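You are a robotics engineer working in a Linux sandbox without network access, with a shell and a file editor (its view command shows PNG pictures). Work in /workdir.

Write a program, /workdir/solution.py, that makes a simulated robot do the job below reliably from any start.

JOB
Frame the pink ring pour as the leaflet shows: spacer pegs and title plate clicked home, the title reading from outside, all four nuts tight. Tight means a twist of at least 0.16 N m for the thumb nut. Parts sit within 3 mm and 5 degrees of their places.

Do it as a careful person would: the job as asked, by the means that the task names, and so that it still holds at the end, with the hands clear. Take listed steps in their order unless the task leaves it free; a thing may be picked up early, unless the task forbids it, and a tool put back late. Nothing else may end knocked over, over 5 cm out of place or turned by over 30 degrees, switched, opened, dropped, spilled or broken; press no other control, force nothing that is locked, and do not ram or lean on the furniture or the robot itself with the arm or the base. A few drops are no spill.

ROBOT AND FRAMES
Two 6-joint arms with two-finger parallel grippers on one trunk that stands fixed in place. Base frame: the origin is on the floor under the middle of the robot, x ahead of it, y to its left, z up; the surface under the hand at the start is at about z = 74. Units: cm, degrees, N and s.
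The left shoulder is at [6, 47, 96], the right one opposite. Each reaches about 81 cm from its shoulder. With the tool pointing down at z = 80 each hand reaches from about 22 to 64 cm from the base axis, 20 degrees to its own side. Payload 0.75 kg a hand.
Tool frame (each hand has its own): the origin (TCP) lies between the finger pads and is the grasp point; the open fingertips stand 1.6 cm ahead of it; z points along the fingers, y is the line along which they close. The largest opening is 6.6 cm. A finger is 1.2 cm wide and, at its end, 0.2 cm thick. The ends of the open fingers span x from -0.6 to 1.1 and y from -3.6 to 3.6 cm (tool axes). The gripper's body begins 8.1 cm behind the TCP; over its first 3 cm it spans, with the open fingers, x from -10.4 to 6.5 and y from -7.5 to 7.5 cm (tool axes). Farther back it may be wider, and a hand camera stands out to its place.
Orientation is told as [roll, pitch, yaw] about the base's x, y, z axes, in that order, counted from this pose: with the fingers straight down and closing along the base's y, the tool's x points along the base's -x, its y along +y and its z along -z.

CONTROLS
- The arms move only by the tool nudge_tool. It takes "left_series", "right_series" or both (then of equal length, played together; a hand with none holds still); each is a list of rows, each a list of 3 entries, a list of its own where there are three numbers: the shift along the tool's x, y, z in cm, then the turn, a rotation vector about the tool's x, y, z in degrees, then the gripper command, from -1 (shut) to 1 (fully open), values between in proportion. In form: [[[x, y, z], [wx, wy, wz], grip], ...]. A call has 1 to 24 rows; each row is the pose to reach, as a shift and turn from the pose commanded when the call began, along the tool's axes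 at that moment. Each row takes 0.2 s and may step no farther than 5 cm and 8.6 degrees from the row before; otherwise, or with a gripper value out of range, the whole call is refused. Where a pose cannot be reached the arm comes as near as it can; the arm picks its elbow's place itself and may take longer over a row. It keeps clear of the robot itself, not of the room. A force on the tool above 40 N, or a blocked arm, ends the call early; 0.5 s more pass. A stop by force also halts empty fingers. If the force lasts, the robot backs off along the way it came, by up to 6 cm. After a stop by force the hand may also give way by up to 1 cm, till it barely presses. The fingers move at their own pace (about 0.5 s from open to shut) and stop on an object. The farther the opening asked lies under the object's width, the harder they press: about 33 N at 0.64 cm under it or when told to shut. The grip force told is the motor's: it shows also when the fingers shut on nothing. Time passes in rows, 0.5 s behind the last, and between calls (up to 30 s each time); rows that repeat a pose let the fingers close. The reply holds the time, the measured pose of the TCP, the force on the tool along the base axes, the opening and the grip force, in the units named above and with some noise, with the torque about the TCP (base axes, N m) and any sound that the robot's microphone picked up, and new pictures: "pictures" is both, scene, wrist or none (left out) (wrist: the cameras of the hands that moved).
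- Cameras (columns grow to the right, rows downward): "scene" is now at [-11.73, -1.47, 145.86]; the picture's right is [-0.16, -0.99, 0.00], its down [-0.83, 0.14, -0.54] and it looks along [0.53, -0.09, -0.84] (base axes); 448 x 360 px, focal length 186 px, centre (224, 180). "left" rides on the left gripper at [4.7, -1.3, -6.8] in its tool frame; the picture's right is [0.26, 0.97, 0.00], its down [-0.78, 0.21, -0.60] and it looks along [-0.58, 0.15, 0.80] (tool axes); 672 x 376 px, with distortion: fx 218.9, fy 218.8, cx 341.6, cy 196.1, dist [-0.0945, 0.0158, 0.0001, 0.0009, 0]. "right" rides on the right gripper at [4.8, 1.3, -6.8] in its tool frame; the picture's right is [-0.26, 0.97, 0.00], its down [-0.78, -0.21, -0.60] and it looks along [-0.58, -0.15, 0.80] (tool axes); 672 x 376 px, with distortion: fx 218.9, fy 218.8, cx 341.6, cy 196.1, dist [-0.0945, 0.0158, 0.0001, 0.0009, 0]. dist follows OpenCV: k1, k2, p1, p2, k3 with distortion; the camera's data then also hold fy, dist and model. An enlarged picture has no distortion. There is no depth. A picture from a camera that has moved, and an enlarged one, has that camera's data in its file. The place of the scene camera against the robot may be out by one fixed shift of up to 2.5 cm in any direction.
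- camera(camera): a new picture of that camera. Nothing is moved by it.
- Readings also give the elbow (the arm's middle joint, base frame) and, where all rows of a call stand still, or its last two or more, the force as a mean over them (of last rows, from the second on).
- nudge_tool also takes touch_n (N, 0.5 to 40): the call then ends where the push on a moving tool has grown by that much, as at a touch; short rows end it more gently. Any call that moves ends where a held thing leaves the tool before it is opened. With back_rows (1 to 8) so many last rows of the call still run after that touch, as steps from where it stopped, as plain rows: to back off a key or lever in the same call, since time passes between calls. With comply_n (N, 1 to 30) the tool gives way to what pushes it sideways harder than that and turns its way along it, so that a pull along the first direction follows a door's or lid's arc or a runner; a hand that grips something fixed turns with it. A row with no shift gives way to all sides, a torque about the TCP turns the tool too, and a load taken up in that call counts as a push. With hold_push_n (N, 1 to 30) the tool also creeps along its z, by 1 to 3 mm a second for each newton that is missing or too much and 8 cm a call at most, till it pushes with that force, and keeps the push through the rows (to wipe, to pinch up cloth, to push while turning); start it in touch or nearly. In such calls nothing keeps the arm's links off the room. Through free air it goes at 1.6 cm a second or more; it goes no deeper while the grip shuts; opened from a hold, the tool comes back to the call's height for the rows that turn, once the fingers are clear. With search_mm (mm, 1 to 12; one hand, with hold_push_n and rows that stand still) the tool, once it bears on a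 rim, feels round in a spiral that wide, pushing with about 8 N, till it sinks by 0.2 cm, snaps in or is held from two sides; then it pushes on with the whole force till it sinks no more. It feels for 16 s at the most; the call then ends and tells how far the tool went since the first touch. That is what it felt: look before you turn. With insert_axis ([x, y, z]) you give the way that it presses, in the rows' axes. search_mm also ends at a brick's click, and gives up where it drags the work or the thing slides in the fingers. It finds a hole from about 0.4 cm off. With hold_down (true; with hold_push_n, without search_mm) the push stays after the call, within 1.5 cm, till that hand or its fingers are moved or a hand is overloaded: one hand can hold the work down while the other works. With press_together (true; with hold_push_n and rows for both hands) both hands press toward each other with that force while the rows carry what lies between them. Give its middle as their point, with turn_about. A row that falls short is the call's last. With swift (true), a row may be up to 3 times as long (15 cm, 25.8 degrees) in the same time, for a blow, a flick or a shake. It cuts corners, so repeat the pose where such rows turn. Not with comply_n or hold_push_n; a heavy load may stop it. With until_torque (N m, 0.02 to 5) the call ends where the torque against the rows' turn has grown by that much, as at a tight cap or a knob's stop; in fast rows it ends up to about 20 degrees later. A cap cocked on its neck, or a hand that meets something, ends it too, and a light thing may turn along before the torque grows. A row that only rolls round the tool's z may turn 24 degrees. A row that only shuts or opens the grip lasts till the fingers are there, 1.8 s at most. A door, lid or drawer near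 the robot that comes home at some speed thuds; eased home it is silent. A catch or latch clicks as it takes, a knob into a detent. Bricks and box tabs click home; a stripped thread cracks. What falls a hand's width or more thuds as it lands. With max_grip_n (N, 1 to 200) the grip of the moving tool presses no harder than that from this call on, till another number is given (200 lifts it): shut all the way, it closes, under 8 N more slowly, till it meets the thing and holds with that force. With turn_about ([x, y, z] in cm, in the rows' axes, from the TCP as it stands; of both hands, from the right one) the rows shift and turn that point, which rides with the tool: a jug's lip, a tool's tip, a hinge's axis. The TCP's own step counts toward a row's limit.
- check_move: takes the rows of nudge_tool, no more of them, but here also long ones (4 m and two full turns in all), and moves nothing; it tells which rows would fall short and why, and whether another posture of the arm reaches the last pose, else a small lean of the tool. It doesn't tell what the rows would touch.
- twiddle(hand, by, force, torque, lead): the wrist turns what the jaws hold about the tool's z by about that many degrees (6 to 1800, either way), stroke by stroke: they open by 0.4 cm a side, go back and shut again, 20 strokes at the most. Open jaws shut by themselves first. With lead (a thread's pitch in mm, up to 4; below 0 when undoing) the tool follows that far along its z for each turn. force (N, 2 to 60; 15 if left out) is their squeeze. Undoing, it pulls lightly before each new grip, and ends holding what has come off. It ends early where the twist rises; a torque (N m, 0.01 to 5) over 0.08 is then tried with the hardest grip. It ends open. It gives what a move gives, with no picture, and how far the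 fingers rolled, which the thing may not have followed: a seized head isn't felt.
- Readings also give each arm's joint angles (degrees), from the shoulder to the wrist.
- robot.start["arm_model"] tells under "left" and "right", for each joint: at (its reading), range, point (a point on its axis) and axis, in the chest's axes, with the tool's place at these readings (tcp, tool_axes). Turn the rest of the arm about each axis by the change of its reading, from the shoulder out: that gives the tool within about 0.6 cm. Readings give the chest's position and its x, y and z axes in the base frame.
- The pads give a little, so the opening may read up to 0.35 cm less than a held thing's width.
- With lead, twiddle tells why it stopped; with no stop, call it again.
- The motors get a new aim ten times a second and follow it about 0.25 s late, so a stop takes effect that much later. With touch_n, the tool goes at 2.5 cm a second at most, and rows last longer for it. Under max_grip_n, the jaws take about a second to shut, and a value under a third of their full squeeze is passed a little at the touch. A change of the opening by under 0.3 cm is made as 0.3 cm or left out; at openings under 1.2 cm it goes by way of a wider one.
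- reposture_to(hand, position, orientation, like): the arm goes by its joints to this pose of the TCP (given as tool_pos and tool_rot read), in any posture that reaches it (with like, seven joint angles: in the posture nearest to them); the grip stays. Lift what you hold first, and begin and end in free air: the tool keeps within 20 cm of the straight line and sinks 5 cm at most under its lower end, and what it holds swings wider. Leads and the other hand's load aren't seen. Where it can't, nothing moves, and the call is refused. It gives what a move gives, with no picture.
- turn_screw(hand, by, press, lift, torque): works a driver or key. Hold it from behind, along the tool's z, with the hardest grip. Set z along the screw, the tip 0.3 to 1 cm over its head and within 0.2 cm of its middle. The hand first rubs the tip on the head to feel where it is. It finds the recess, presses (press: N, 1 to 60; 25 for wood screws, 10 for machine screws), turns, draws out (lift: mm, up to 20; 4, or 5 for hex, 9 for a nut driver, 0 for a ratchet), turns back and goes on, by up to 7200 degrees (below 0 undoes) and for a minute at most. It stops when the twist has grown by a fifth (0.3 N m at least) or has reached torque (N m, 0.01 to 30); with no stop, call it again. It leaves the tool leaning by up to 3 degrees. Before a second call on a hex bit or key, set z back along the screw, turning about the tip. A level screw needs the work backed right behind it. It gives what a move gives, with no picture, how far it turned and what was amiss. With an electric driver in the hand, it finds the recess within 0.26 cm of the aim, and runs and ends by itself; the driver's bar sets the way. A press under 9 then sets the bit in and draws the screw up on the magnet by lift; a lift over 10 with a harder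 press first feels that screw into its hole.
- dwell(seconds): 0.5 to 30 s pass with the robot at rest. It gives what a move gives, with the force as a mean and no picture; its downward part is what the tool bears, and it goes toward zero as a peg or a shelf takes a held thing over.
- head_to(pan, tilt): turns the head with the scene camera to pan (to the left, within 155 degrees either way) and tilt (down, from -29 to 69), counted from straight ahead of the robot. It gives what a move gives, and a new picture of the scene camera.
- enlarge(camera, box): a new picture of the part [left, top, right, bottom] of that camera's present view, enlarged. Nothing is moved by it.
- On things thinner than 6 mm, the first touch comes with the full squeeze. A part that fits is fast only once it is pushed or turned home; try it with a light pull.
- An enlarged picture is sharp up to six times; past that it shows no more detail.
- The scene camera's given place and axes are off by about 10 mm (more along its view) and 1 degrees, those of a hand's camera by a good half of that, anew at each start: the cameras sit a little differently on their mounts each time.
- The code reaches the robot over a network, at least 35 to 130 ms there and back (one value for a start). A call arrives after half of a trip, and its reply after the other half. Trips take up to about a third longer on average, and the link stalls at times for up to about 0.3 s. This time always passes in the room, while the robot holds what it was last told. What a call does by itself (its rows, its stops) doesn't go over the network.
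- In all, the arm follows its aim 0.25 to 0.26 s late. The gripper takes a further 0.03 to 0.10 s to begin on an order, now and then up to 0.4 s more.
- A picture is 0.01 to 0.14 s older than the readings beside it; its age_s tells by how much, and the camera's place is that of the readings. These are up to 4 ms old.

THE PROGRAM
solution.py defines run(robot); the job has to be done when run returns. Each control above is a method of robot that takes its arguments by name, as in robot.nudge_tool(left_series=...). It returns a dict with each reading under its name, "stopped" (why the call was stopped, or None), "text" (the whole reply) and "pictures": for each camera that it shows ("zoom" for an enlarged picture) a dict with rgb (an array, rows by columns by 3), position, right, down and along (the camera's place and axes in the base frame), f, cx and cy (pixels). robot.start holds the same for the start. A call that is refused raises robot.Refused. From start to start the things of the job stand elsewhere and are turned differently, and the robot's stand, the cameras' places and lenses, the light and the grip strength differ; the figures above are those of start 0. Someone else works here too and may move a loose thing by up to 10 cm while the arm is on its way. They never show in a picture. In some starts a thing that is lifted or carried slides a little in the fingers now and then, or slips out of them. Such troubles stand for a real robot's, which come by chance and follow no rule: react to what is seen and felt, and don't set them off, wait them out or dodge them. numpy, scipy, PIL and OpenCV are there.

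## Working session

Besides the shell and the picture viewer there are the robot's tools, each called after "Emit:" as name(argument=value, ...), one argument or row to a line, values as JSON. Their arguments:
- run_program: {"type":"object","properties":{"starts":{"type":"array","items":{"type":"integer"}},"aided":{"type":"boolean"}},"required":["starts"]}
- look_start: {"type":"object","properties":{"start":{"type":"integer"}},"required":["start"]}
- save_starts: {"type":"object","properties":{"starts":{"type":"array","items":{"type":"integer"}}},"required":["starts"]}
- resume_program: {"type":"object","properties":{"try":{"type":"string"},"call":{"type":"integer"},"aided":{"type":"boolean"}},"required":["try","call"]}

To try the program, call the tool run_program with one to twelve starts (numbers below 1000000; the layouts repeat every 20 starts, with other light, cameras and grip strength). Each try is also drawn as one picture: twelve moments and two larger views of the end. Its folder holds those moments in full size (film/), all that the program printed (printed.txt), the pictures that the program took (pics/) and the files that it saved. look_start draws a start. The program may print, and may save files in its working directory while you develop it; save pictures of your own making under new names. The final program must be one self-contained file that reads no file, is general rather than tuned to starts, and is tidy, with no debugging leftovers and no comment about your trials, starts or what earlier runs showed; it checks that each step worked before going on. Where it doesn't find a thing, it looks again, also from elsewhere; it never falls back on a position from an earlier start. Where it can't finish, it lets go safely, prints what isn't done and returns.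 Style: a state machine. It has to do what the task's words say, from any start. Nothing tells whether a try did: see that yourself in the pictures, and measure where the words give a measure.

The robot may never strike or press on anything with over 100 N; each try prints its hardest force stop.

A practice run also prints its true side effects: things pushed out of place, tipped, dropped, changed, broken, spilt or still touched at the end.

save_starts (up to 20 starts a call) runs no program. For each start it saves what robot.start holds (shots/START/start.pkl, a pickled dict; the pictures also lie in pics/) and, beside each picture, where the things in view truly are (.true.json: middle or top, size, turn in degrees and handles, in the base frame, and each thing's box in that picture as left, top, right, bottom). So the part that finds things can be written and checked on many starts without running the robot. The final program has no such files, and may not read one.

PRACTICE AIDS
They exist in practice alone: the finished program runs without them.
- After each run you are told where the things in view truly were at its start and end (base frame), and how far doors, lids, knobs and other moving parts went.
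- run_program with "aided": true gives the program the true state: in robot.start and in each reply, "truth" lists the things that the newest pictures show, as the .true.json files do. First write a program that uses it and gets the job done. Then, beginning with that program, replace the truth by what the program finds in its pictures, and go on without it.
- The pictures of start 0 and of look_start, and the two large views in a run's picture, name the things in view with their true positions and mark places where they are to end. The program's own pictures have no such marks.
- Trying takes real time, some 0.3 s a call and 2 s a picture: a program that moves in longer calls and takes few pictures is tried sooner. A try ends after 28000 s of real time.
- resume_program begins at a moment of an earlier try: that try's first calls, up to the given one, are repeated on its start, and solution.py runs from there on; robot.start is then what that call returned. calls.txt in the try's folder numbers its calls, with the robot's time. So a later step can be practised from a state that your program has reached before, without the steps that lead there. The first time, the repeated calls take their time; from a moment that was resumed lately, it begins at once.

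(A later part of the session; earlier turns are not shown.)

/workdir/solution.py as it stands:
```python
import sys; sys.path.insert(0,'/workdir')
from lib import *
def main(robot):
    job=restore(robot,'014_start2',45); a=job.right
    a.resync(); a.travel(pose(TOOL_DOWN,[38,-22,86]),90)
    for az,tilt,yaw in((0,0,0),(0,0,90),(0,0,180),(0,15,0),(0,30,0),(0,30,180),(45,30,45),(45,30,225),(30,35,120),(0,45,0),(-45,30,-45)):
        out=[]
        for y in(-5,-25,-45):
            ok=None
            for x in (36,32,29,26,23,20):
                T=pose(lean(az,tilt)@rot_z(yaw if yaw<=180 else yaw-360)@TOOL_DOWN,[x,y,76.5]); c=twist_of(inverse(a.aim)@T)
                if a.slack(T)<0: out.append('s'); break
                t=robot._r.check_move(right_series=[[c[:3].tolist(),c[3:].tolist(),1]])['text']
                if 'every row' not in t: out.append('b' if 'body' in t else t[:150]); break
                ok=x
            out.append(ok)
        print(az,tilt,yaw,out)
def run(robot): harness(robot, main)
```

```bash
cd /workdir; ls; wc -l src/*.py; cat mk.sh; cat sh.py
```

```text
__pycache__
an1.py
base0.py
cal.pkl
kin0.py
lib.py
lib0.py
mk.sh
mont.py
pics
runs
sh.py
shots
solution.py
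src
start0
t1.py
t10.py
t11.py
t2.py
t3.py
t4.py
t5.py
t6.py
t7.py
t8.py
t9.py
tab.py
v
vis0.py
x1.py
  106 src/a_geometry.py
  259 src/b_vision.py
  229 src/c_arm.py
   30 src/d_shapes.py
  110 src/dev.py
  109 src/e_survey.py
   21 src/j_job.py
  864 total
#!/bin/bash
# mk.sh [experiment.py] : build solution.py (dev) and lib.py
cd /workdir
cat src/[a-z]_*.py src/dev.py > lib.py
if [ -n "$1" ]; then (echo "import sys; sys.path.insert(0,'/workdir')"; echo "from lib import *"; cat $1; echo "def run(robot): harness(robot, main)") > solution.py; fi
python3 -c "import lib"
import sys,glob,os,cv2,numpy as np
from lib import sheet
d=sys.argv[1]; d=sorted(glob.glob('runs/*'))[-1] if d=='.' else glob.glob('runs/'+d+'*')[0]
fs=[f for p in (sys.argv[4:] or ['*.jpg']) for f in sorted(glob.glob(d+'/'+p))]
ims=[]
for f in fs:
    im=cv2.imread(f); im=np.ascontiguousarray(im[::-1,::-1]) if im.shape[1]==672 else im
    cv2.putText(im,os.path.basename(f),(4,16),0,.6,(0,255,255),1); ims.append(im)
sheet(ims,int(sys.argv[2]),sc=float(sys.argv[3]))
```

```bash
cd /workdir; cat src/a_geometry.py src/b_vision.py
```

```text
"""Frame the pink ring pour as the leaflet shows.

Lengths are in cm and angles in degrees. Poses are 4 x 4 matrices in the base frame.
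"""
import cv2
import numpy as np
from scipy.optimize import least_squares
from scipy.spatial import ConvexHull
from scipy.spatial.transform import Rotation


class Setback(Exception):
    """A step did not work out. The state machine lets go, looks again and retries."""


# ---------------------------------------------------------------------------- geometry

UP = np.array([0.0, 0.0, 1.0])
TOOL_DOWN = np.diag([-1.0, 1.0, -1.0])


def pose(R=None, p=(0, 0, 0)):
    T = np.eye(4)
    T[:3, 3] = p
    if R is not None:
        T[:3, :3] = R
    return T


def shift(x=0.0, y=0.0, z=0.0):
    return pose(None, (x, y, z))


def inverse(T):
    return pose(T[:3, :3].T, -T[:3, :3].T @ T[:3, 3])


def apply(T, points):
    return np.asarray(points, float) @ T[:3, :3].T + T[:3, 3]


def unit(v):
    return v / np.maximum(np.linalg.norm(v, axis=-1, keepdims=True), 1e-9)


def turn(vector):
    return Rotation.from_rotvec(np.array(vector, float), degrees=True).as_matrix()


def turn_of(T):
    return Rotation.from_matrix(T[:3, :3]).as_rotvec(degrees=True)


def twist(x):
    """The pose made of a shift x[:3] and a rotation vector x[3:]."""
    return pose(turn(x[3:]), x[:3])


def twist_of(T):
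    return np.r_[T[:3, 3], turn_of(T)]


def rot_y(angle):
    c, s = np.cos(np.radians(angle)), np.sin(np.radians(angle))
    return np.array([[c, 0, s], [0, 1, 0], [-s, 0, c]])


def rot_z(angle):
    c, s = np.cos(np.radians(angle)), np.sin(np.radians(angle))
    return np.array([[c, -s, 0], [s, c, 0], [0, 0, 1]])


def heading(v):
    return np.degrees(np.arctan2(v[1], v[0]))


def yaw_of(T):
    return heading(T[:3, 0])


def tilt_of(T):
    return np.degrees(np.arccos(np.clip(T[2, 2], -1, 1)))


def wrap(angle, period=360):
    return (angle + period / 2) % period - period / 2


def flat(x, y, z, yaw=0.0):
    return pose(rot_z(yaw), (x, y, z))


def lean(azimuth, angle):
    """The rotation that swings a downward direction by `angle` toward `azimuth`."""
    return turn(rot_z(azimuth) @ [0, -angle, 0])


def distance(A, B):
    """How far apart two poses are, seen from above."""
    return float(np.hypot(*(A[:2, 3] - B[:2, 3])))


def between(A, B, share):
    return pose(A[:3, :3] @ turn(share * turn_of(inverse(A) @ B)), A[:3, 3] + share * (B[:3, 3] - A[:3, 3]))


# ---------------------------------------------------------------------------- pictures and outline fitting

DARK, LIGHT, WARM, BLUISH = (-0.6, -0.6, -0.6), (0.6, 0.6, 0.6), (0.7, 0, -0.7), (0, 0, 1)


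class Picture:
    """A picture with its lens model, the camera's pose, and the solids that hide part of the view."""

    def __init__(self, data):
        self.rgb = data["rgb"]
        self.smooth = cv2.GaussianBlur(self.rgb.astype(np.float32), (0, 0), 0.7)
        self.focal = np.array([data["f"], data.get("fy", data["f"])])
        self.centre = np.array([data["cx"], data["cy"]]) - 0.5
        self.lens = data.get("dist", np.zeros(5))
        U, _, V = np.linalg.svd(np.stack([data["right"], data["down"], data["along"]], 1))
        self.told = pose(U @ V, data["position"])
        self.camera = self.told
        self.blockers = []

    def _distort(self, x):
        k1, k2, p1, p2 = self.lens[:4]
        a, b = x[..., :1], x[..., 1:]
        r2 = np.minimum(a * a + b * b, 4.5)
        skew = np.concatenate([2 * p1 * a * b + p2 * (r2 + 2 * a * a), p1 * (r2 + 2 * b * b) + 2 * p2 * a * b], -1)
        return (x * (1 + k1 * r2 + k2 * r2 * r2) + skew) * self.focal + self.centre

    def pixels(self, points):
        local = apply(inverse(self.camera), points)
        return self._distort(local[..., :2] / np.maximum(local[..., 2:], 0.1))

    def rays(self, pixels):
        pixels = np.asarray(pixels, float)
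        x = (pixels - self.centre) / self.focal
        for _ in range(12):
            x = x + (pixels - self._distort(x)) / self.focal
        return unit(np.concatenate([x, np.ones_like(x[..., :1])], -1)) @ self.camera[:3, :3].T

    def on_level(self, pixels, z):
        """Where the rays through these pixels meet the height z."""
        rays, eye = self.rays(pixels), self.camera[:3, 3]
        return eye + rays * (z - eye[2]) / rays[..., 2:]

    def shows(self, points, margin=3):
        local, pixels = apply(inverse(self.camera), points), self.pixels(points)
        ahead = (local[..., 2] > 1) & (np.hypot(local[..., 0], local[..., 1]) < 2.1 * local[..., 2])
        size = np.array(self.rgb.shape[1::-1])
        return ahead & ((pixels > margin) & (pixels < size - 1 - margin)).all(-1)

    def unblocked(self, points, others=()):
        free = self.shows(points)
        for solids, T in list(self.blockers) + list(others):
            local, eye = apply(inverse(T), points), apply(inverse(T), self.camera[:3, 3])
            for solid in solids:
                free &= ~solid.hides(local, eye, 0.08)
        return free

    def sample(self, pixels, image=None):
        grid = pixels.astype(np.float32).reshape(-1, pixels.shape[-2], 2)
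        image = self.smooth if image is None else image
        values = cv2.remap(image, grid[..., 0], grid[..., 1], cv2.INTER_LINEAR, borderMode=cv2.BORDER_REPLICATE)
        return values.reshape(*pixels.shape[:-1], -1)

    def colours(self, points):
        return self.sample(self.pixels(points))


class Box:
    """A block. `edges` gives rows of point, direction and whether the point is on the silhouette."""

    def __init__(self, low, high, tone=None, step=0.5, creases=True):
        self.low, self.high = np.array(low, float), np.array(high, float)
        self.middle, self.tone, self.step, self.creases = (self.low + self.high) / 2, tone, step, creases

    def edges(self, eye):
        rows = [np.zeros((0, 7))]
        faces = [((lo, e < lo), (hi, e > hi)) for lo, hi, e in zip(self.low, self.high, eye)]
        for a in range(3):
            b, c = (a + 1) % 3, (a + 2) % 3
            length = self.high[a] - self.low[a]
            n = max(2, int(length / self.step + 0.3))
            for at_b, seen_b in faces[b]:
                for at_c, seen_c in faces[c]:
                    if seen_b != seen_c or (seen_b and self.creases):
                        row = np.zeros((n, 7))
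                        row[:, a] = self.low[a] + (np.arange(n) + 0.5) / n * length
                        row[:, [b, c, 3 + a, 6]] = at_b, at_c, 1, seen_b != seen_c
                        rows.append(row)
        return np.concatenate(rows)

    def hides(self, points, eye, margin=-0.02):
        way = eye - points
        way = np.where(abs(way) < 1e-9, 1e-9, way)
        a, b = (self.low - margin - points) / way, (self.high + margin - points) / way
        return np.maximum(np.minimum(a, b).max(1), 0) < np.minimum(np.maximum(a, b).min(1), 1)


class Cone:
    """An upright cylinder or blunt cone; with equal heights, a circle drawn on a face."""

    def __init__(self, xy, heights, radii, tone=None, count=24, rims=(True, True), step=0.25):
        self.foot = np.array([*xy, 0.0])
        self.heights, self.radii = np.broadcast_to(heights, 2), np.broadcast_to(radii, 2)
        self.middle, self.tone, self.rims, self.step = self.foot + UP * self.heights.mean(), tone, rims, step
        self.length = self.heights[1] - self.heights[0]
        self.slope = (self.radii[1] - self.radii[0]) / self.length if self.length else 0.0
        angles = (np.arange(count) + 0.5) * 2 * np.pi / count
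        self.spokes = np.stack([np.cos(angles), np.sin(angles), 0 * angles], 1)

    def edges(self, eye):
        eye, solid = eye - self.foot, self.length > 0
        radius_at_eye = self.radii[0] + self.slope * (eye[2] - self.heights[0])
        front = (self.spokes @ eye > radius_at_eye) & solid
        caps = (eye[2] < self.heights[0], eye[2] > self.heights[1])
        rows = [np.zeros((0, 7))]
        for end in (0, 1)[0 if solid else 1:]:
            if self.rims[end]:
                rim = self.foot + self.spokes * self.radii[end] + UP * self.heights[end]
                rows.append(np.column_stack([rim, np.cross(UP, self.spokes), front != caps[end]])[front | caps[end]])
        away = np.hypot(eye[0], eye[1])
        if solid and self.step and away > abs(radius_at_eye):
            n = max(2, int(self.length / self.step + 0.3))
            for sign in (-1, 1):
                angle = np.arctan2(eye[1], eye[0]) + sign * np.arccos(radius_at_eye / away)
                a, b = self.foot + np.outer(self.radii, [np.cos(angle), np.sin(angle), 0]) + np.outer(self.heights, UP)
                line = a + (np.arange(n)[:, None] + 0.5) / n * (b - a)
                rows.append(np.column_stack([line, np.tile(unit(b - a), (n, 1)), np.ones(n)]))
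        return np.concatenate(rows)

    def hides(self, points, eye, margin=-0.025):
        hit = np.zeros(len(points), bool)
        if self.length <= 0:
            return hit
        way, points = eye - points, points - self.foot
        rise = np.where(abs(way[:, 2]) < 1e-9, 1e-9, way[:, 2])
        a, b = (self.heights[0] - margin - points[:, 2]) / rise, (self.heights[1] + margin - points[:, 2]) / rise
        first, last = np.maximum(np.minimum(a, b), 0), np.minimum(np.maximum(a, b), 1)
        radius, growth = self.radii[0] + margin + self.slope * (points[:, 2] - self.heights[0]), self.slope * rise
        square = (way[:, :2] ** 2).sum(1) - growth ** 2
        nearest = (radius * growth - (points[:, :2] * way[:, :2]).sum(1)) / np.where(abs(square) < 1e-9, 1e-9, square)
        for t in (first, last, np.clip(nearest, first, last)):
            hit |= np.linalg.norm(points[:, :2] + t[:, None] * way[:, :2], axis=1) < radius + growth * t
        return hit & (first < last)


class Hull:
    """A convex solid that only hides other things."""

    def __init__(self, corners):
        self.planes = np.unique(ConvexHull(corners).equations.round(6), axis=0)

    def hides(self, points, eye, margin=0.0):
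        outside = points @ self.planes[:, :3].T + self.planes[:, 3] - margin
        rate = (eye - points) @ self.planes[:, :3].T
        rate = np.where(abs(rate) < 1e-9, 1e-9, rate)
        t = -outside / rate
        return np.maximum(np.where(rate < 0, t, -9).max(1), 0) < np.minimum(np.where(rate > 0, t, 9).min(1), 1)


class Outline:
    """The visible edge points of a shape in one picture, with their inward normals in pixels."""

    def __init__(self, picture, shape, T, others=()):
        eye = apply(inverse(T), picture.camera[:3, 3])
        rows = [solid.edges(eye) for solid in shape]
        owner = np.concatenate([np.full(len(r), i) for i, r in enumerate(rows)])
        rows = np.concatenate(rows)
        self.kept = picture.unblocked(apply(T, rows[:, :3]), others)
        for i, solid in enumerate(shape):
            self.kept &= ~solid.hides(rows[:, :3], eye) | (owner == i)
        rows, self.owner = rows[self.kept], owner[self.kept]
        self.picture, self.points = picture, rows[:, :3]
        self.pixels = picture.pixels(apply(T, self.points))
        self.along = unit(picture.pixels(apply(T, self.points + 0.01 * rows[:, 3:6])) - self.pixels)
        normals = self.along[:, ::-1] * [-1, 1]
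        middles = np.array([solid.middle for solid in shape])[self.owner]
        inward = picture.pixels(apply(T, self.points + 0.01 * unit(middles - self.points))) - self.pixels
        self.normals = normals * np.where((normals * inward).sum(1) < 0, -1, 1)[:, None]
        self.tones = np.array([solid.tone or (0, 0, 0) for solid in shape])[self.owner] * rows[:, 6:]

    def strength(self, steps):
        """How strong colour steps are, with little credit for those that go against a solid's tone."""
        return np.linalg.norm(steps, axis=-1) * np.where((steps * self.tones[:, None]).sum(-1) < 0, 0.1, 1)

    def seek(self, reach):
        """Find, within `reach` pixels of each point, the edge that it belongs to."""
        offsets = np.arange(-reach - 2, reach + 2.1, 0.5)
        line = self.pixels[:, None] + offsets[None, :, None] * self.normals[:, None]
        values = sum(self.picture.sample(line + k * self.along[:, None]) for k in (-0.7, 0, 0.7)) / 3
        offsets, step = offsets[2:-2], self.strength(values[:, 3:-1] - values[:, 1:-3])
        inner = step[:, 1:-1]
        peaks = (inner >= step[:, :-2]) & (inner > step[:, 2:])
        score = peaks * np.sqrt(np.minimum(inner, 30)) * np.exp(-0.5 * (offsets[1:-1] / (0.7 * reach)) ** 2)
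        best, each = score.argmax(1) + 1, np.arange(len(score))
        a, b, c = step[each, best - 1], step[each, best], step[each, best + 1]
        found = offsets[best] + np.clip(0.25 * (a - c) / np.minimum(a - 2 * b + c, -1e-6), -0.3, 0.3)
        self.found = self.pixels + found[:, None] * self.normals
        self.weights = np.where(score.max(1) > 0, np.clip((b - 2) / 5, 0, 1), 0)

    def misses(self, T):
        return ((self.picture.pixels(apply(T, self.points)) - self.found) * self.normals).sum(1)


class Fit:
    """The pose of a shape that best matches the edges in some pictures.

    `freedom` tells how far the pose may stray from the guess: three shifts and three turns in its own axes.
    `quality` is the share of the visible outline that lies on an edge.
    """

    def __init__(self, pictures, shape, guess, freedom, reaches=(8, 5, 3, 2, 2), others=()):
        stiffness, x = np.diag(1 / np.array(freedom, float) ** 2), np.zeros(6)
        self.pose, self.quality, self.count, self.outlines = guess, 0.0, 0, []
        for reach in reaches:
            outlines = [Outline(picture, shape, guess @ twist(x), others) for picture in pictures]
            outlines = [outline for outline in outlines if len(outline.points)]
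            if sum(len(outline.points) for outline in outlines) < 8:
                return
            for outline in outlines:
                outline.seek(reach)
            trust = np.concatenate([outline.weights for outline in outlines])

            def misses(change):
                T = guess @ twist(change)
                return np.concatenate([outline.misses(T) for outline in outlines])

            miss = misses(x)
            slopes = np.stack([(misses(x + 1e-3 * axis) - miss) / 1e-3 for axis in np.eye(6)], 1)
            for _ in range(5):
                weights = trust / (1 + (miss / (0.3 * reach)) ** 2) ** 2
                normal = slopes.T @ (slopes * weights[:, None]) + stiffness
                step = -np.linalg.solve(normal, slopes.T @ (weights * miss) + stiffness @ x)
                x, miss = x + step, miss + slopes @ step
        self.pose, self.outlines, self.spread = guess @ twist(x), outlines, np.linalg.inv(normal)
        self.matched = (abs(miss) < 1.2) & (trust > 0.3)
        self.owner = np.concatenate([outline.owner for outline in outlines])
        self.quality, self.count = self.matched.mean(), len(miss)


def slide_to_edges(picture, shape, guess, reach, others=(), keep_level=True):
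    """Shift a guess by up to `reach` pixels to where its outline covers the strongest edges."""
    outline = Outline(picture, shape, guess, others)
    if len(outline.points) < 8:
        return guess
    image = cv2.GaussianBlur(picture.smooth, (0, 0), 1.5)
    steps = np.arange(-reach, reach + 1, 2.0)
    offsets = np.stack(np.meshgrid(steps, steps), -1).reshape(-1, 2)
    places = outline.pixels[:, None] + offsets[None]
    slopes = sum(picture.sample(places, cv2.Sobel(image, -1, 1 - k, k) / 8) * outline.normals[:, None, k:k + 1]
                 for k in (0, 1))
    offset = offsets[np.minimum(outline.strength(slopes), 6).mean(0).argmax()]
    middle = apply(guess, outline.points.mean(0))
    goal = picture.pixels(middle) + offset
    if keep_level:
        return shift(*(picture.on_level(goal, middle[2]) - middle)) @ guess
    eye = picture.camera[:3, 3]
    swing = turn(np.degrees(np.cross(unit(middle - eye), picture.rays(goal))))
    return pose(swing, eye - swing @ eye) @ guess
```

```bash
cd /workdir; cat src/c_arm.py src/d_shapes.py
```

```text
# ---------------------------------------------------------------------------- arms

LIMITS = np.array([[-170, 170], [-100, 67], [21, 174], [-170, 170], [-100, 122], [-170, 170]])
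FRICTION = np.array([0.18, 0.7, 0.45, 0.1, 0.08, 0.25])
UPPER_ARM, FOREARM, HAND = np.array([6.0, 0, 30]), 30.0, 20.0
MOUNTS = {"left": twist([4.755, -1.262, -6.769, -31.163, -23.97, 72.403]),
          "right": twist([4.755, 1.244, -6.756, -25.679, -33.346, 100.768])}
WIDEST = 6.6
TIP = np.array([0.25, 0.0, 1.6])
FINGER = np.array([(x, y, z) for z, xs, ys in ((1.65, (-0.3, 0.85), (0, 0.2)), (-4.0, (-2.5, 2.5), (0.5, 2.5)),
                                                (-5.5, (-2.9, 2.9), (0.65, 2.8)), (-7.3, (-2.1, 2.1), (0.7, 2.8)))
                   for x in xs for y in ys])
SLIDE = Box((-2.1, -7.6, -10.2), (2.1, 7.6, -7.3))


def hand_solids(width):
    return [Hull((FINGER + [0, width / 2, 0]) * [1, side, 1]) for side in (-1, 1)] + [SLIDE]


class Arm:
    """One arm, moved in true poses: its joints' zero errors, sag and friction are made up for."""

    def __init__(self, robot, name):
        self.robot, self.name, self.side = robot, name, 1 if name == "right" else -1
        self.shoulder = np.array([6.0, -47.0 * self.side, 96.0])
        self.offsets, self.mount = np.zeros(6), MOUNTS[name]
        self.play, self.trim, self.grip, self.aim = np.zeros(6), np.zeros(6), 1.0, None
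        self._read(robot.start)
        self.goal = self.tool()

    # kinematics

    def _chain(self, q):
        swing = rot_z(self.side * q[0])
        elbow = self.shoulder + swing @ rot_y(q[1]) @ UPPER_ARM
        forearm = swing @ rot_y(q[1] + q[2])
        roll = forearm @ rot_z(self.side * q[3])
        return elbow, elbow + FOREARM * forearm[:, 2], forearm, roll, roll @ rot_y(q[4]) @ rot_z(self.side * q[5])

    def forward(self, q):
        _, wrist, _, _, R = self._chain(q)
        return pose(R, wrist + HAND * R[:, 2])

    def backward(self, T, flipped=False):
        """The joints for a tool pose. Beyond its reach the arm points at the pose, stretched out."""
        wrist = T[:3, 3] - HAND * T[:3, 2] - self.shoulder
        upper, crook = np.linalg.norm(UPPER_ARM), np.arctan2(UPPER_ARM[0], UPPER_ARM[2])
        bend = np.arccos(np.clip((wrist @ wrist - upper ** 2 - FOREARM ** 2) / (2 * upper * FOREARM), -1, 1))
        lift = (np.arctan2(np.hypot(wrist[0], wrist[1]), wrist[2]) - crook
                - np.arctan2(FOREARM * np.sin(bend), upper + FOREARM * np.cos(bend)))
        lift, elbow = np.degrees([lift, bend + crook])
        M, f = (rot_z(heading(wrist)) @ rot_y(lift + elbow)).T @ T[:3, :3], -1 if flipped else 1
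        return np.array([self.side * heading(wrist), lift, elbow, self.side * heading(f * M[:2, 2]),
                         f * tilt_of(M), self.side * heading([-f * M[2, 0], f * M[2, 1]])])

    def joints_for(self, T):
        return self.backward(T) - self.offsets

    def slack(self, T):
        """How many degrees the joint nearest its limit has left at a true pose; below 0 it is out of reach."""
        true = self.backward(T)
        q = true - self.offsets
        return min((q - LIMITS[:, 0]).min(), (LIMITS[:, 1] - q).min(), true[2] - LIMITS[2, 0], q[4] - 12)

    def _sag(self, q):
        elbow, wrist, forearm, roll, R = self._chain(q)

        def load(arm, axis):
            return np.cross(arm, -UP) @ axis / 30

        pitch, hand, camera = forearm[:, 1], 10 * R[:, 2], 5 * R[:, 0]
        return np.array([0, 0.54 + load(0.9 * (elbow - self.shoulder), pitch),
                         0.2 + load(0.45 * (wrist - elbow) + 0.5 * hand, pitch),
                         load(1.4 * hand - 0.3 * camera, self.side * forearm[:, 2]),
                         load(0.4 * hand - 0.5 * camera, roll[:, 1]) - 0.06, load(0.5 * camera, self.side * R[:, 2])])

    # readings

    def _read(self, reply):
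        name = self.name
        R = Rotation.from_euler("xyz", reply[name + "_tool_rot"], degrees=True).as_matrix() @ TOOL_DOWN
        self.joints = self.backward(pose(R, reply[name + "_tool_pos"]))
        self.width, self.force = reply[name + "_width"], np.array(reply[name + "_contact_force"])
        self.stopped, self.text = reply.get("stopped"), reply.get("text", "")

    def call(self, control, **arguments):
        reply = getattr(self.robot, control)(**arguments)
        self._read(reply)
        return reply

    def tool(self):
        return self.forward(self.joints + self.offsets)

    def place_camera(self, picture):
        """Give a picture of this hand its true camera pose, and the fingers that stand in its view."""
        picture.joints = self.backward(picture.told @ inverse(MOUNTS[self.name]))
        picture.tool = self.forward(picture.joints + self.offsets)
        picture.camera = picture.tool @ self.mount
        picture.blockers = [(hand_solids(picture.width), picture.tool)]
        return picture

    def _picture(self, data):
        picture = Picture(data)
        picture.width = self.width
        return self.place_camera(picture)

    def look(self):
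        return self._picture(self.robot.camera(camera=self.name)["pictures"][self.name])

    def look_closer(self, wide, point, size):
        """An enlarged picture that shows about `size` cm around a point of the present view `wide`."""
        rows, columns = wide.rgb.shape[:2]
        half = np.clip(size / 2 * wide.focal[0] / np.linalg.norm(point - wide.camera[:3, 3]), 32, rows / 2)
        half = np.array([half * 1.3, half])
        centre = np.clip(wide.pixels(point), half, [columns, rows] - half)
        box = [int(v) for v in np.r_[centre - half, centre + half]]
        return self._picture(self.robot.enlarge(camera=self.name, box=box)["pictures"]["zoom"])

    # motion

    def _command(self, q):
        return self.forward(q - self._sag(q) + FRICTION * self.play + self.trim)

    def resync(self):
        """In free air: give the motors an aim whose value is known, at the place where the arm is."""
        self.trim[:], self.goal = 0, self.tool()
        self.aim = self._command(self.joints)
        angles = Rotation.from_matrix(self.aim[:3, :3] @ TOOL_DOWN).as_euler("xyz", degrees=True)
        self.call("reposture_to", hand=self.name, position=self.aim[:3, 3].tolist(), orientation=angles.tolist(),
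                  like=np.insert(self.joints, 2, 0).tolist())
        self.synced = True

    def lose_aim(self):
        """After a call that the robot steered or stopped itself, the aim can only be estimated."""
        self.trim[:], self.play[:], self.goal, self.synced = 0, 0, self.tool(), False
        self.aim = self._command(self.joints)

    def send(self, aims, **options):
        """Play a list of commanded poses. Tells whether they all ran without a stop."""
        steps = []
        for aim in aims:
            last = steps[-1] if steps else self.aim
            change = twist_of(inverse(last) @ aim)
            n = int(max(np.linalg.norm(change[:3]) / 4.8, np.linalg.norm(change[3:]) / 8.3)) + 1
            steps += [between(last, aim, (i + 1) / n) for i in range(n)]
        for first in range(0, len(steps), 24):
            batch = steps[first:first + 24]
            changes = [twist_of(inverse(self.aim) @ aim) for aim in batch]
            rows = [[change[:3].tolist(), change[3:].tolist(), self.grip] for change in changes]
            self.call("nudge_tool", **{self.name + "_series": rows}, **options)
            self.aim = batch[-1]
            if self.stopped or "out of reach" in self.text:
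                self.stopped = self.stopped or "out of reach"
                self.lose_aim()
                return False
        return True

    def follow(self, path, rest=0, **options):
        """Go through a list of true poses, one for each row, and stay at the last for `rest` more rows."""
        aims, before = [], self.joints_for(self.goal)
        for T in path:
            q = self.joints_for(T)
            self.play = np.clip(self.play + (q - before) / 0.15, -1, 1)
            aims.append(self._command(q))
            before = q
        self.goal = path[-1]
        return self.send(aims + aims[-1:] * rest, **options)

    def line(self, goal, step=2.5, swing=6.0):
        change = twist_of(inverse(self.goal) @ goal)
        n = int(max(np.linalg.norm(change[:3]) / step, np.linalg.norm(change[3:]) / swing)) + 1
        return [between(self.goal, goal, (i + 1) / n) for i in range(n)]

    def move(self, goal, step=2.5, rest=0):
        """Go straight to a true pose through free air."""
        if not self.follow(self.line(goal, step), rest):
            raise Setback(f"the {self.name} arm was stopped: {self.stopped}")

    def _slopes(self, point):
        """How a point of the tool moves, in cm for each degree of each joint."""
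        q = self.joints + self.offsets
        here = apply(self.forward(q), point)
        return np.stack([apply(self.forward(q + 0.1 * axis), point) - here for axis in np.eye(6)], 1) / 0.1

    def settle(self, point=TIP, tolerance=0.07, spin_tolerance=1.0, tries=5):
        """Trim the aim until a point of the tool is over its goal. Fine trims use the wrist, which barely sticks."""
        for _ in range(tries):
            error = self.joints_for(self.goal) - self.joints
            miss = apply(self.goal, point) - apply(self.tool(), point)
            spin = turn_of(self.goal @ inverse(self.tool()))[2]
            if np.hypot(*miss[:2]) < tolerance and abs(miss[2]) < 0.25 and abs(spin) < spin_tolerance:
                return
            slopes = self._slopes(point)
            change = error * (abs(error) > [0.15, 0.3, 0.6, 9, 9, 9])
            change[3:5] = np.linalg.lstsq(slopes[:2, 3:5], (miss - slopes @ change)[:2], rcond=0.2)[0]
            spins = turn_of(self.forward(self.joints + self.offsets + change) @ inverse(self.tool()))[2]
            if abs(spin - spins) > 0.6 * spin_tolerance:
                change[5] = self.side * (spin - spins) / min(self.goal[2, 2], -0.5)
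            self.play = np.where(abs(change) > 0.05, np.sign(change), self.play)
            self.trim = np.clip(self.trim + 0.85 * change, -2.5, 2.5)
            if not self.send([self._command(self.joints_for(self.goal))] * 3):
                raise Setback(f"the {self.name} arm was stopped: {self.stopped}")

    def travel(self, goal, height, rest=0, step=3.5):
        """Rise to `height`, swing round the shoulder to above the goal, and come down to it."""
        start = self.goal
        top = max(height, min(start[2, 3], goal[2, 3]))
        a, b = (shift(z=max(top - T[2, 3], 0)) @ T for T in (start, goal))
        qa, qb = self.backward(a), self.backward(b)
        n = int(max(np.linalg.norm(a[:3, 3] - b[:3, 3]) / step, abs(qa - qb).max() / (2.1 * step))) + 2
        path = self.line(a, 0.8 * step)
        for share in np.linspace(0, 1, n + 1)[1:]:
            T = self.forward(qa + share * (qb - qa))
            T[2, 3] = max(T[2, 3], a[2, 3] + share * (b[2, 3] - a[2, 3]))
            path.append(T)
        n = int(np.linalg.norm(b[:3, 3] - goal[:3, 3]) / (0.7 * step)) + 1
        path += [between(b, goal, (i + 1) / n) for i in range(n)]
        self.trim[:] = 0
        if not self.follow(path, rest):
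            raise Setback(f"the {self.name} arm was stopped: {self.stopped}")

    def open_to(self, width, **options):
        self.grip = float(np.clip(2 * width / WIDEST - 1, -1, 1))
        self.send([self.aim] * 2, **options)

    def park(self):
        self.travel(pose(rot_z(10 * self.side) @ TOOL_DOWN, self.shoulder + [20, 0, 6]), 96)


# ---------------------------------------------------------------------------- the kit
# Origins: the frame back's top face, a peg's disc top, a nut's top, the plate's face, a rail's and the picture's foot.

BACK_HEIGHT, STUD_TOP, STUD_AT, GROMMET_AT, RAIL_HEIGHT = 1.1, 3.8, 9.8, 4.25, 2.8
CORNERS = np.array([(-1, -1), (-1, 1), (1, 1), (1, -1)])
SLAB = [Box((-11, -11, -0.88), (11, 11, 0), DARK, 0.4)]
STUDS = ([Cone(corner * STUD_AT, (0, 3.5), 0.285, BLUISH, 8, (False, False)) for corner in CORNERS]
         + [Cone(corner * STUD_AT, STUD_TOP, 0.2, None, 8) for corner in CORNERS])
GROMMETS = ([Cone(corner * GROMMET_AT, 0, 0.76, LIGHT, 16) for corner in CORNERS]
            + [Cone(corner * GROMMET_AT, 0, 0.37, DARK, 12) for corner in CORNERS])
BACK = SLAB + STUDS + GROMMETS
PEG = [Cone((0, 0), (-0.8, 0), 1.3, LIGHT, 40), Cone((0, 0), (0, 0.3), 0.7, None, 12, (True, False), 0),
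       Cone((0, 0), (0.3, 1.1), (0.7, 0.2), None, 14, (False, True), 0.2)]
NUT = [Cone((0, 0), (-1.2, -0.1), 0.99, WARM, 32, (True, False), 0.15), Cone((0, 0), 0, 0.935, None, 32),
       Cone((0, 0), 0, 0.333, DARK, 16)]
PLATE = [Box((-0.79, -2.9, -0.49), (0.79, 2.9, 0), WARM, 0.2)]
PAINTING = [Box((-7.6, -7.6, 0), (7.6, 7.6, 1.8), None, 0.4)]


def rail_shape(low, high):
    """A rail whose half laps lie between these heights."""
    return ([Box((-8.56, -1.2, 0), (8.56, 1.2, RAIL_HEIGHT), WARM, 0.4),
             Box((-11, -1.2, low), (-8.56, 1.2, high), WARM, 0.25), Box((8.56, -1.2, low), (11, 1.2, high), WARM, 0.25)]
            + [Cone((end * STUD_AT, 0), high, 0.44, DARK, 12) for end in (-1, 1)])


LOWER_RAIL, UPPER_RAIL = rail_shape(0, 1.37), rail_shape(1.43, RAIL_HEIGHT)
PLATE_HOLES = [Cone((side * 1.8, 0), RAIL_HEIGHT, 0.3, DARK, 12) for side in (-1, 1)]
```

```bash
cd /workdir; cat src/e_survey.py src/j_job.py src/dev.py
```

```text
# ---------------------------------------------------------------------------- finding the way around

TABLE_GUESS = 74.0


class Overview:
    """The head camera. Its true pose is taken from its view of the frame back."""

    def __init__(self, robot):
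        self.robot, self.correction, self.wide = robot, np.eye(4), None

    def point(self, pan, tilt):
        self.wide = Picture(self.robot.head_to(pan=pan, tilt=tilt)["pictures"]["scene"])

    def look(self, point, size):
        """An enlarged picture that shows about `size` cm around a point."""
        self.wide.camera = self.correction @ self.wide.told
        rows, columns = self.wide.rgb.shape[:2]
        half = size / 2 * self.wide.focal[0] / np.linalg.norm(point - self.wide.camera[:3, 3])
        half = np.clip(half, 24, rows / 2) * np.array([columns / rows, 1])
        centre = np.clip(self.wide.pixels(point), half, [columns, rows] - half)
        box = [int(v) for v in np.r_[centre - half, centre + half]]
        picture = Picture(self.robot.enlarge(camera="scene", box=box)["pictures"]["zoom"])
        picture.camera = self.correction @ picture.told
        return picture

    def find_back(self):
        """Look for a dark square on lighter ground. Gives the picture and the fit, or None."""
        z = TABLE_GUESS + 1.5
        grid = np.stack(np.meshgrid(np.arange(20.0, 80), np.arange(-45.0, 46), [z], indexing="ij"), -1)[:, :, 0]
        light = np.log(self.wide.colours(grid).mean(-1) + 5)
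        contrast = (cv2.blur(light, (29, 29)) - cv2.blur(light, (21, 21)))[12:-12, 12:-12]
        middle = grid[12:-12, 12:-12][np.unravel_index(contrast.argmax(), contrast.shape)]
        picture = self.look(middle, 34)
        fit = best_back(picture, flat(*middle), 30, (0, -5, 5, -12, 12))
        return (picture, fit) if fit.quality > 0.7 else None


def best_back(picture, guess, reach, yaws):
    """Fit the bare frame back, freely in space, from a few first guesses."""
    best = None
    for yaw in yaws:
        start = slide_to_edges(picture, BACK, guess @ flat(0, 0, 0, yaw), reach, keep_level=False)
        fit = Fit([picture], BACK, start, (3, 3, 3, 5, 5, 5), (12, 8, 5, 3, 2, 2))
        if best is None or fit.quality > best.quality:
            best = fit
        if best.quality > 0.88:
            break
    return best


class Calibration:
    """Finds the joints' zero errors, the hand cameras' seats and the frame back's pose from pictures of it."""

    VIEWS = 9
    SPREAD = np.array([3.0] * 6 + [0.5] * 3 + [0.6] * 3)
    NOISE = np.diag(np.array([0.06] * 3 + [0.15] * 3) ** 2)

    def __init__(self, arms, back):
        self.arms, self.views = arms, []
        self.first = np.r_[back[:2, 3], TABLE_GUESS + 1.5, yaw_of(back)]
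        self.errors, self.back = np.zeros(28), flat(*self.first)

    def viewpoints(self, arm):
        """Reachable poses from which the hand sees the frame back, as unlike each other as they can be."""
        rng, centre, poses = np.random.default_rng(0), self.back[:3, 3], []
        outward = heading(centre - arm.shoulder)
        while len(poses) < 150:
            R = (lean(outward + rng.uniform(-50, 50), rng.choice([0, 0, 15, 30]))
                 @ rot_z(outward / 2 + rng.uniform(-80, 80)) @ TOOL_DOWN)
            sight = R @ [-0.4, 0, 0.92]
            T = pose(R, centre + [*rng.uniform(-6, 6, 2), 0] + sight / sight[2] * rng.uniform(11, 19))
            if arm.slack(T) > 8:
                poses.append(T)
        joints = np.array([arm.backward(T) for T in poses]) / [8, 15, 25, 20, 20, 50]
        chosen = [int(np.argmax([T[2, 3] - tilt_of(T @ pose(TOOL_DOWN)) for T in poses]))]
        while len(chosen) < self.VIEWS:
            chosen.append(int(np.linalg.norm(joints[:, None] - joints[chosen], axis=2).min(1).argmax()))
        return [poses[i] for i in chosen[:1] + sorted(chosen[1:], key=lambda i: joints[i, 5])]

    def learn(self, arm):
        """Tells how many pictures could be used."""
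        used = 0
        for goal in self.viewpoints(arm):
            arm.travel(goal, 0, rest=3)
            picture = arm.look()
            fit = best_back(picture, self.back, 64 if used == 0 else 30, (0, -4, 4, -8, 8))
            if fit.quality > 0.65 and fit.count > 80:
                weight = np.linalg.inv(np.linalg.cholesky(fit.spread + self.NOISE))
                self.views.append((arm, picture.joints, inverse(picture.camera) @ fit.pose, weight))
                self.solve()
                arm.goal, used = arm.tool(), used + 1
        return used

    def _take(self, errors):
        for arm, own in zip(self.arms, errors[:24].reshape(2, 12)):
            arm.offsets, arm.mount = own[:6].copy(), MOUNTS[arm.name] @ twist(own[6:])
        self.errors, self.back = errors, flat(*(self.first + errors[24:]))

    def _misses(self, errors):
        self._take(errors)
        misses = [weight @ twist_of(inverse(self.back) @ arm.forward(joints + arm.offsets) @ arm.mount @ seen)
                  for arm, joints, seen, weight in self.views]
        return np.concatenate(misses + [errors / np.r_[self.SPREAD, self.SPREAD, 2, 2, 1, 2]])

    def solve(self):
        self._take(least_squares(self._misses, self.errors, loss="soft_l1", f_scale=2.5, max_nfev=12).x)


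class Job:
    def __init__(self, robot):
        self.robot = robot
        self.arms = self.left, self.right = Arm(robot, "left"), Arm(robot, "right")
        self.overview = Overview(robot)

    def prepare(self):
        for arm in self.arms:
            arm.resync()
            arm.park()
        self.overview.point(0, 50)
        picture, fit = self.overview.find_back()
        calibration = Calibration(self.arms, fit.pose)
        for arm in self.arms:
            calibration.learn(arm)
            arm.park()
        self.back = self.home = calibration.back
        self.calibration = calibration
        self.overview.correction = self.back @ inverse(fit.pose)


# ======== development harness (not part of the final program)
import pickle, os, sys, time, traceback, json, glob
np.set_printoptions(precision=2, suppress=True, linewidth=200)
class Recorder:
    def __init__(s, robot):
        s._r = robot; s.start = robot.start; s.Refused = robot.Refused; s.log = []; s.n = 0; s.t = 0; s.truth = {}
        s._rec('start', {}, robot.start)
    def _rec(s, name, k, r):
        e = {a: v for a, v in r.items() if a != 'pictures'}
        e['pictures'] = {c: {a: v for a, v in p.items() if a != 'rgb'} for c, p in (r.get('pictures') or {}).items()}
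        s.t = r.get('time_s', s.t); s.log.append((s.n, name, k, e))
    def __getattr__(s, name):
        if name.startswith('_'): raise AttributeError(name)
        f = getattr(s._r, name)
        def g(**k):
            s.n += 1
            try: r = f(**k)
            except s.Refused as e:
                s.log.append((s.n, name, k, {'refused': str(e)})); raise
            s._rec(name, k, r)
            x = [l for l in r.get('text', '').split('\n') if l and not l.startswith(('left_', 'right_', 'chest', 'head pan', 'time_s', 'left joints', 'right joints', 'taken', 'truth'))]
            if x and name not in ('camera', 'enlarge'): print('    #%d %.0fs %s: %s' % (s.n, s.t, name, ' | '.join(x)[:400]))
            return r
        return g
    def __reduce__(s): return (dict, ())
    def save(s): pickle.dump(s.log, open('log.pkl', 'wb'))
class Replay:
    class Refused(Exception): pass
    def __init__(s, folder):
        s.folder = folder; s.log = pickle.load(open(folder + '/log.pkl', 'rb')); s.i = 0; s.n = s.log[0][0]; s.t = 0
        have = sorted({int(os.path.basename(f).split('_')[0]) for f in glob.glob(folder + '/pics/*.png')} - {0}); want = [e[0] for e in s.log[1:] if e[3].get('pictures')]
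        s.num = dict(zip(want, have)); s.start = s.get(0)
    def get(s, i):
        n, name, k, e = s.log[i]
        if 'refused' in e: raise s.Refused(e['refused'])
        e = dict(e); s.t = e.get('time_s', s.t)
        fs = {c: '%s/pics/%03d_%s.png' % (s.folder, s.num.get(n, 0), c) for c in e['pictures']}
        e['pictures'] = {c: dict(p, rgb=np.ascontiguousarray(cv2.imread(fs[c])[..., ::-1])) for c, p in e['pictures'].items() if os.path.exists(fs[c])}
        return e
    def seek(s, n): s.i = [e[0] for e in s.log].index(n); s.n = n
    def __getattr__(s, name):
        if name.startswith('_'): raise AttributeError(name)
        def g(**k):
            s.i += 1; s.n += 1
            if s.i >= len(s.log) or s.log[s.i][1] != name: raise SystemExit('replay diverges at call %d: %s' % (s.n, name))
            return s.get(s.i)
        return g
    def __reduce__(s): return (dict, ())
    def save(s): pass
def overlay(fit, k=0, sc=1):
    o = fit.outlines[k]; a = sum(len(x.points) for x in fit.outlines[:k]); m = fit.matched[a:a + len(o.points)]
    im = cv2.resize(o.picture.rgb[..., ::-1].copy(), None, fx=sc, fy=sc, interpolation=cv2.INTER_CUBIC)
    for (u, v), g in zip(o.picture.pixels(apply(fit.pose, o.points)), m):
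        cv2.circle(im, (int((u + .5) * sc * 16 - 8), int((v + .5) * sc * 16 - 8)), 14, (0, 255, 0) if g else (255, 0, 255), -1, cv2.LINE_AA, 4)
    return im
def drawn(picture, items, sc=1):
    im = cv2.resize(picture.rgb[..., ::-1].copy(), None, fx=sc, fy=sc, interpolation=cv2.INTER_CUBIC)
    for shape, T in items:
        for u, v in Outline(picture, shape, T).pixels:
            cv2.circle(im, (int((u + .5) * sc * 16 - 8), int((v + .5) * sc * 16 - 8)), 14, (0, 255, 0), -1, cv2.LINE_AA, 4)
    return im
def sheet(ims, cols, path='/workdir/v/a.png', sc=1):
    H = max(i.shape[0] for i in ims); W = max(i.shape[1] for i in ims); rows = -(-len(ims) // cols)
    out = np.zeros((rows * H, cols * W, 3), np.uint8)
    for k, i in enumerate(ims): out[k // cols * H:k // cols * H + i.shape[0], k % cols * W:k % cols * W + i.shape[1]] = i
    cv2.imwrite(path, out if sc == 1 else cv2.resize(out, None, fx=sc, fy=sc, interpolation=cv2.INTER_AREA))
def P(T): return np.r_[T[:3, 3], yaw_of(T), tilt_of(T)]
def attach(job, r):
    job.robot = job.overview.robot = r
    for a in job.arms: a.robot = r
def checkpoint(job, tag=''):
    r = job.robot
    if isinstance(r, Recorder): pickle.dump((r.n, r.t, job), open('ck_%04d_%s.pkl' % (r.n, tag), 'wb')); r.save()
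    print('== #%d %.0fs %s' % (r.n, r.t, tag))
def restore(r, folder, n):
    n, t, job = pickle.load(open(sorted(glob.glob('/workdir/runs/%s/ck_%04d_*.pkl' % (folder, n)))[-1], 'rb'))
    attach(job, r)
    if isinstance(r, Recorder): r.n = n; r.log[0] = (n,) + r.log[0][1:]
    return job
def truths(name, start):
    return [t for t in json.load(open('/workdir/shots/%d/pics/000_scene.true.json' % (start % 20)))['things'] if t['name'] == name]
def this_start(): return int(os.getcwd().split('start')[-1].split('_')[0])
def harness(robot, main):
    r = Recorder(robot); keep = sys.stdout; sys.stdout = open('out.txt', 'w', buffering=1)
    try: main(r)
    except Exception: traceback.print_exc(file=sys.stdout); print('CRASH', traceback.format_exc()[-300:], file=keep)
    finally: r.save(); sys.stdout = keep
def revive(p): p.smooth = cv2.GaussianBlur(p.rgb.astype(np.float32), (0, 0), 0.7); return p
def shape_fit(views, fn, par, rounds=5, reaches=(10, 6, 4, 3), free=(.5, .5, .5, 5, 5, 5)):
    keys = list(par); par = dict(par)
    for k in range(rounds):
        H = np.eye(len(keys)); g = np.zeros(len(keys)); fits = []
        for v in views:
            fit = Fit([v[0]], fn(**par), v[1], free, reaches); v[1] = T = fit.pose; fits.append(fit)
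            if not fit.outlines: continue
            o = fit.outlines[0]; eye = apply(inverse(T), v[0].camera[:3, 3]); r = o.misses(T); pts = o.points; J = []
            for key in keys:
                Q = np.concatenate([p.edges(eye) for p in fn(**dict(par, **{key: par[key] + 1e-4}))])[:, :3]
                if len(Q) == len(o.kept): o.points = Q[o.kept]; J.append((o.misses(T) - r) / 1e-4); o.points = pts
                else: J.append(0 * r)
            J = np.stack(J, 1); J[abs(J) > 500] = 0; K = np.stack([(o.misses(T @ twist(e * 1e-3)) - r) / 1e-3 for e in np.eye(6)], 1)
            w = (o.weights / (1 + (r / (3 if k < rounds - 2 else 1.2)) ** 2) ** 2)[:, None]; M = np.linalg.inv(K.T @ (K * w) + np.diag(1 / np.array(free) ** 2)); C = J.T @ (K * w)
            H += J.T @ (J * w) - C @ M @ C.T; g += J.T @ (w[:, 0] * r) - C @ M @ (K.T @ (w[:, 0] * r))
        for key, x in zip(keys, np.clip(-np.linalg.solve(H, g), -.1, .1)): par[key] += x
    print({k: round(float(v), 3) for k, v in par.items()}, np.array([f.quality for f in fits]))
    return par, fits
def keep(name, im):
    cv2.imwrite(name + '.jpg', im)
def say(a, tag=''):
    T = a.tool(); print('  %-10s #%d tip %s miss %s rot %s F %s w %.2f' % (tag, a.robot.n, apply(T, TIP), apply(T, TIP) - apply(a.goal, TIP), turn_of(T @ inverse(a.goal)), a.force, a.width))
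```

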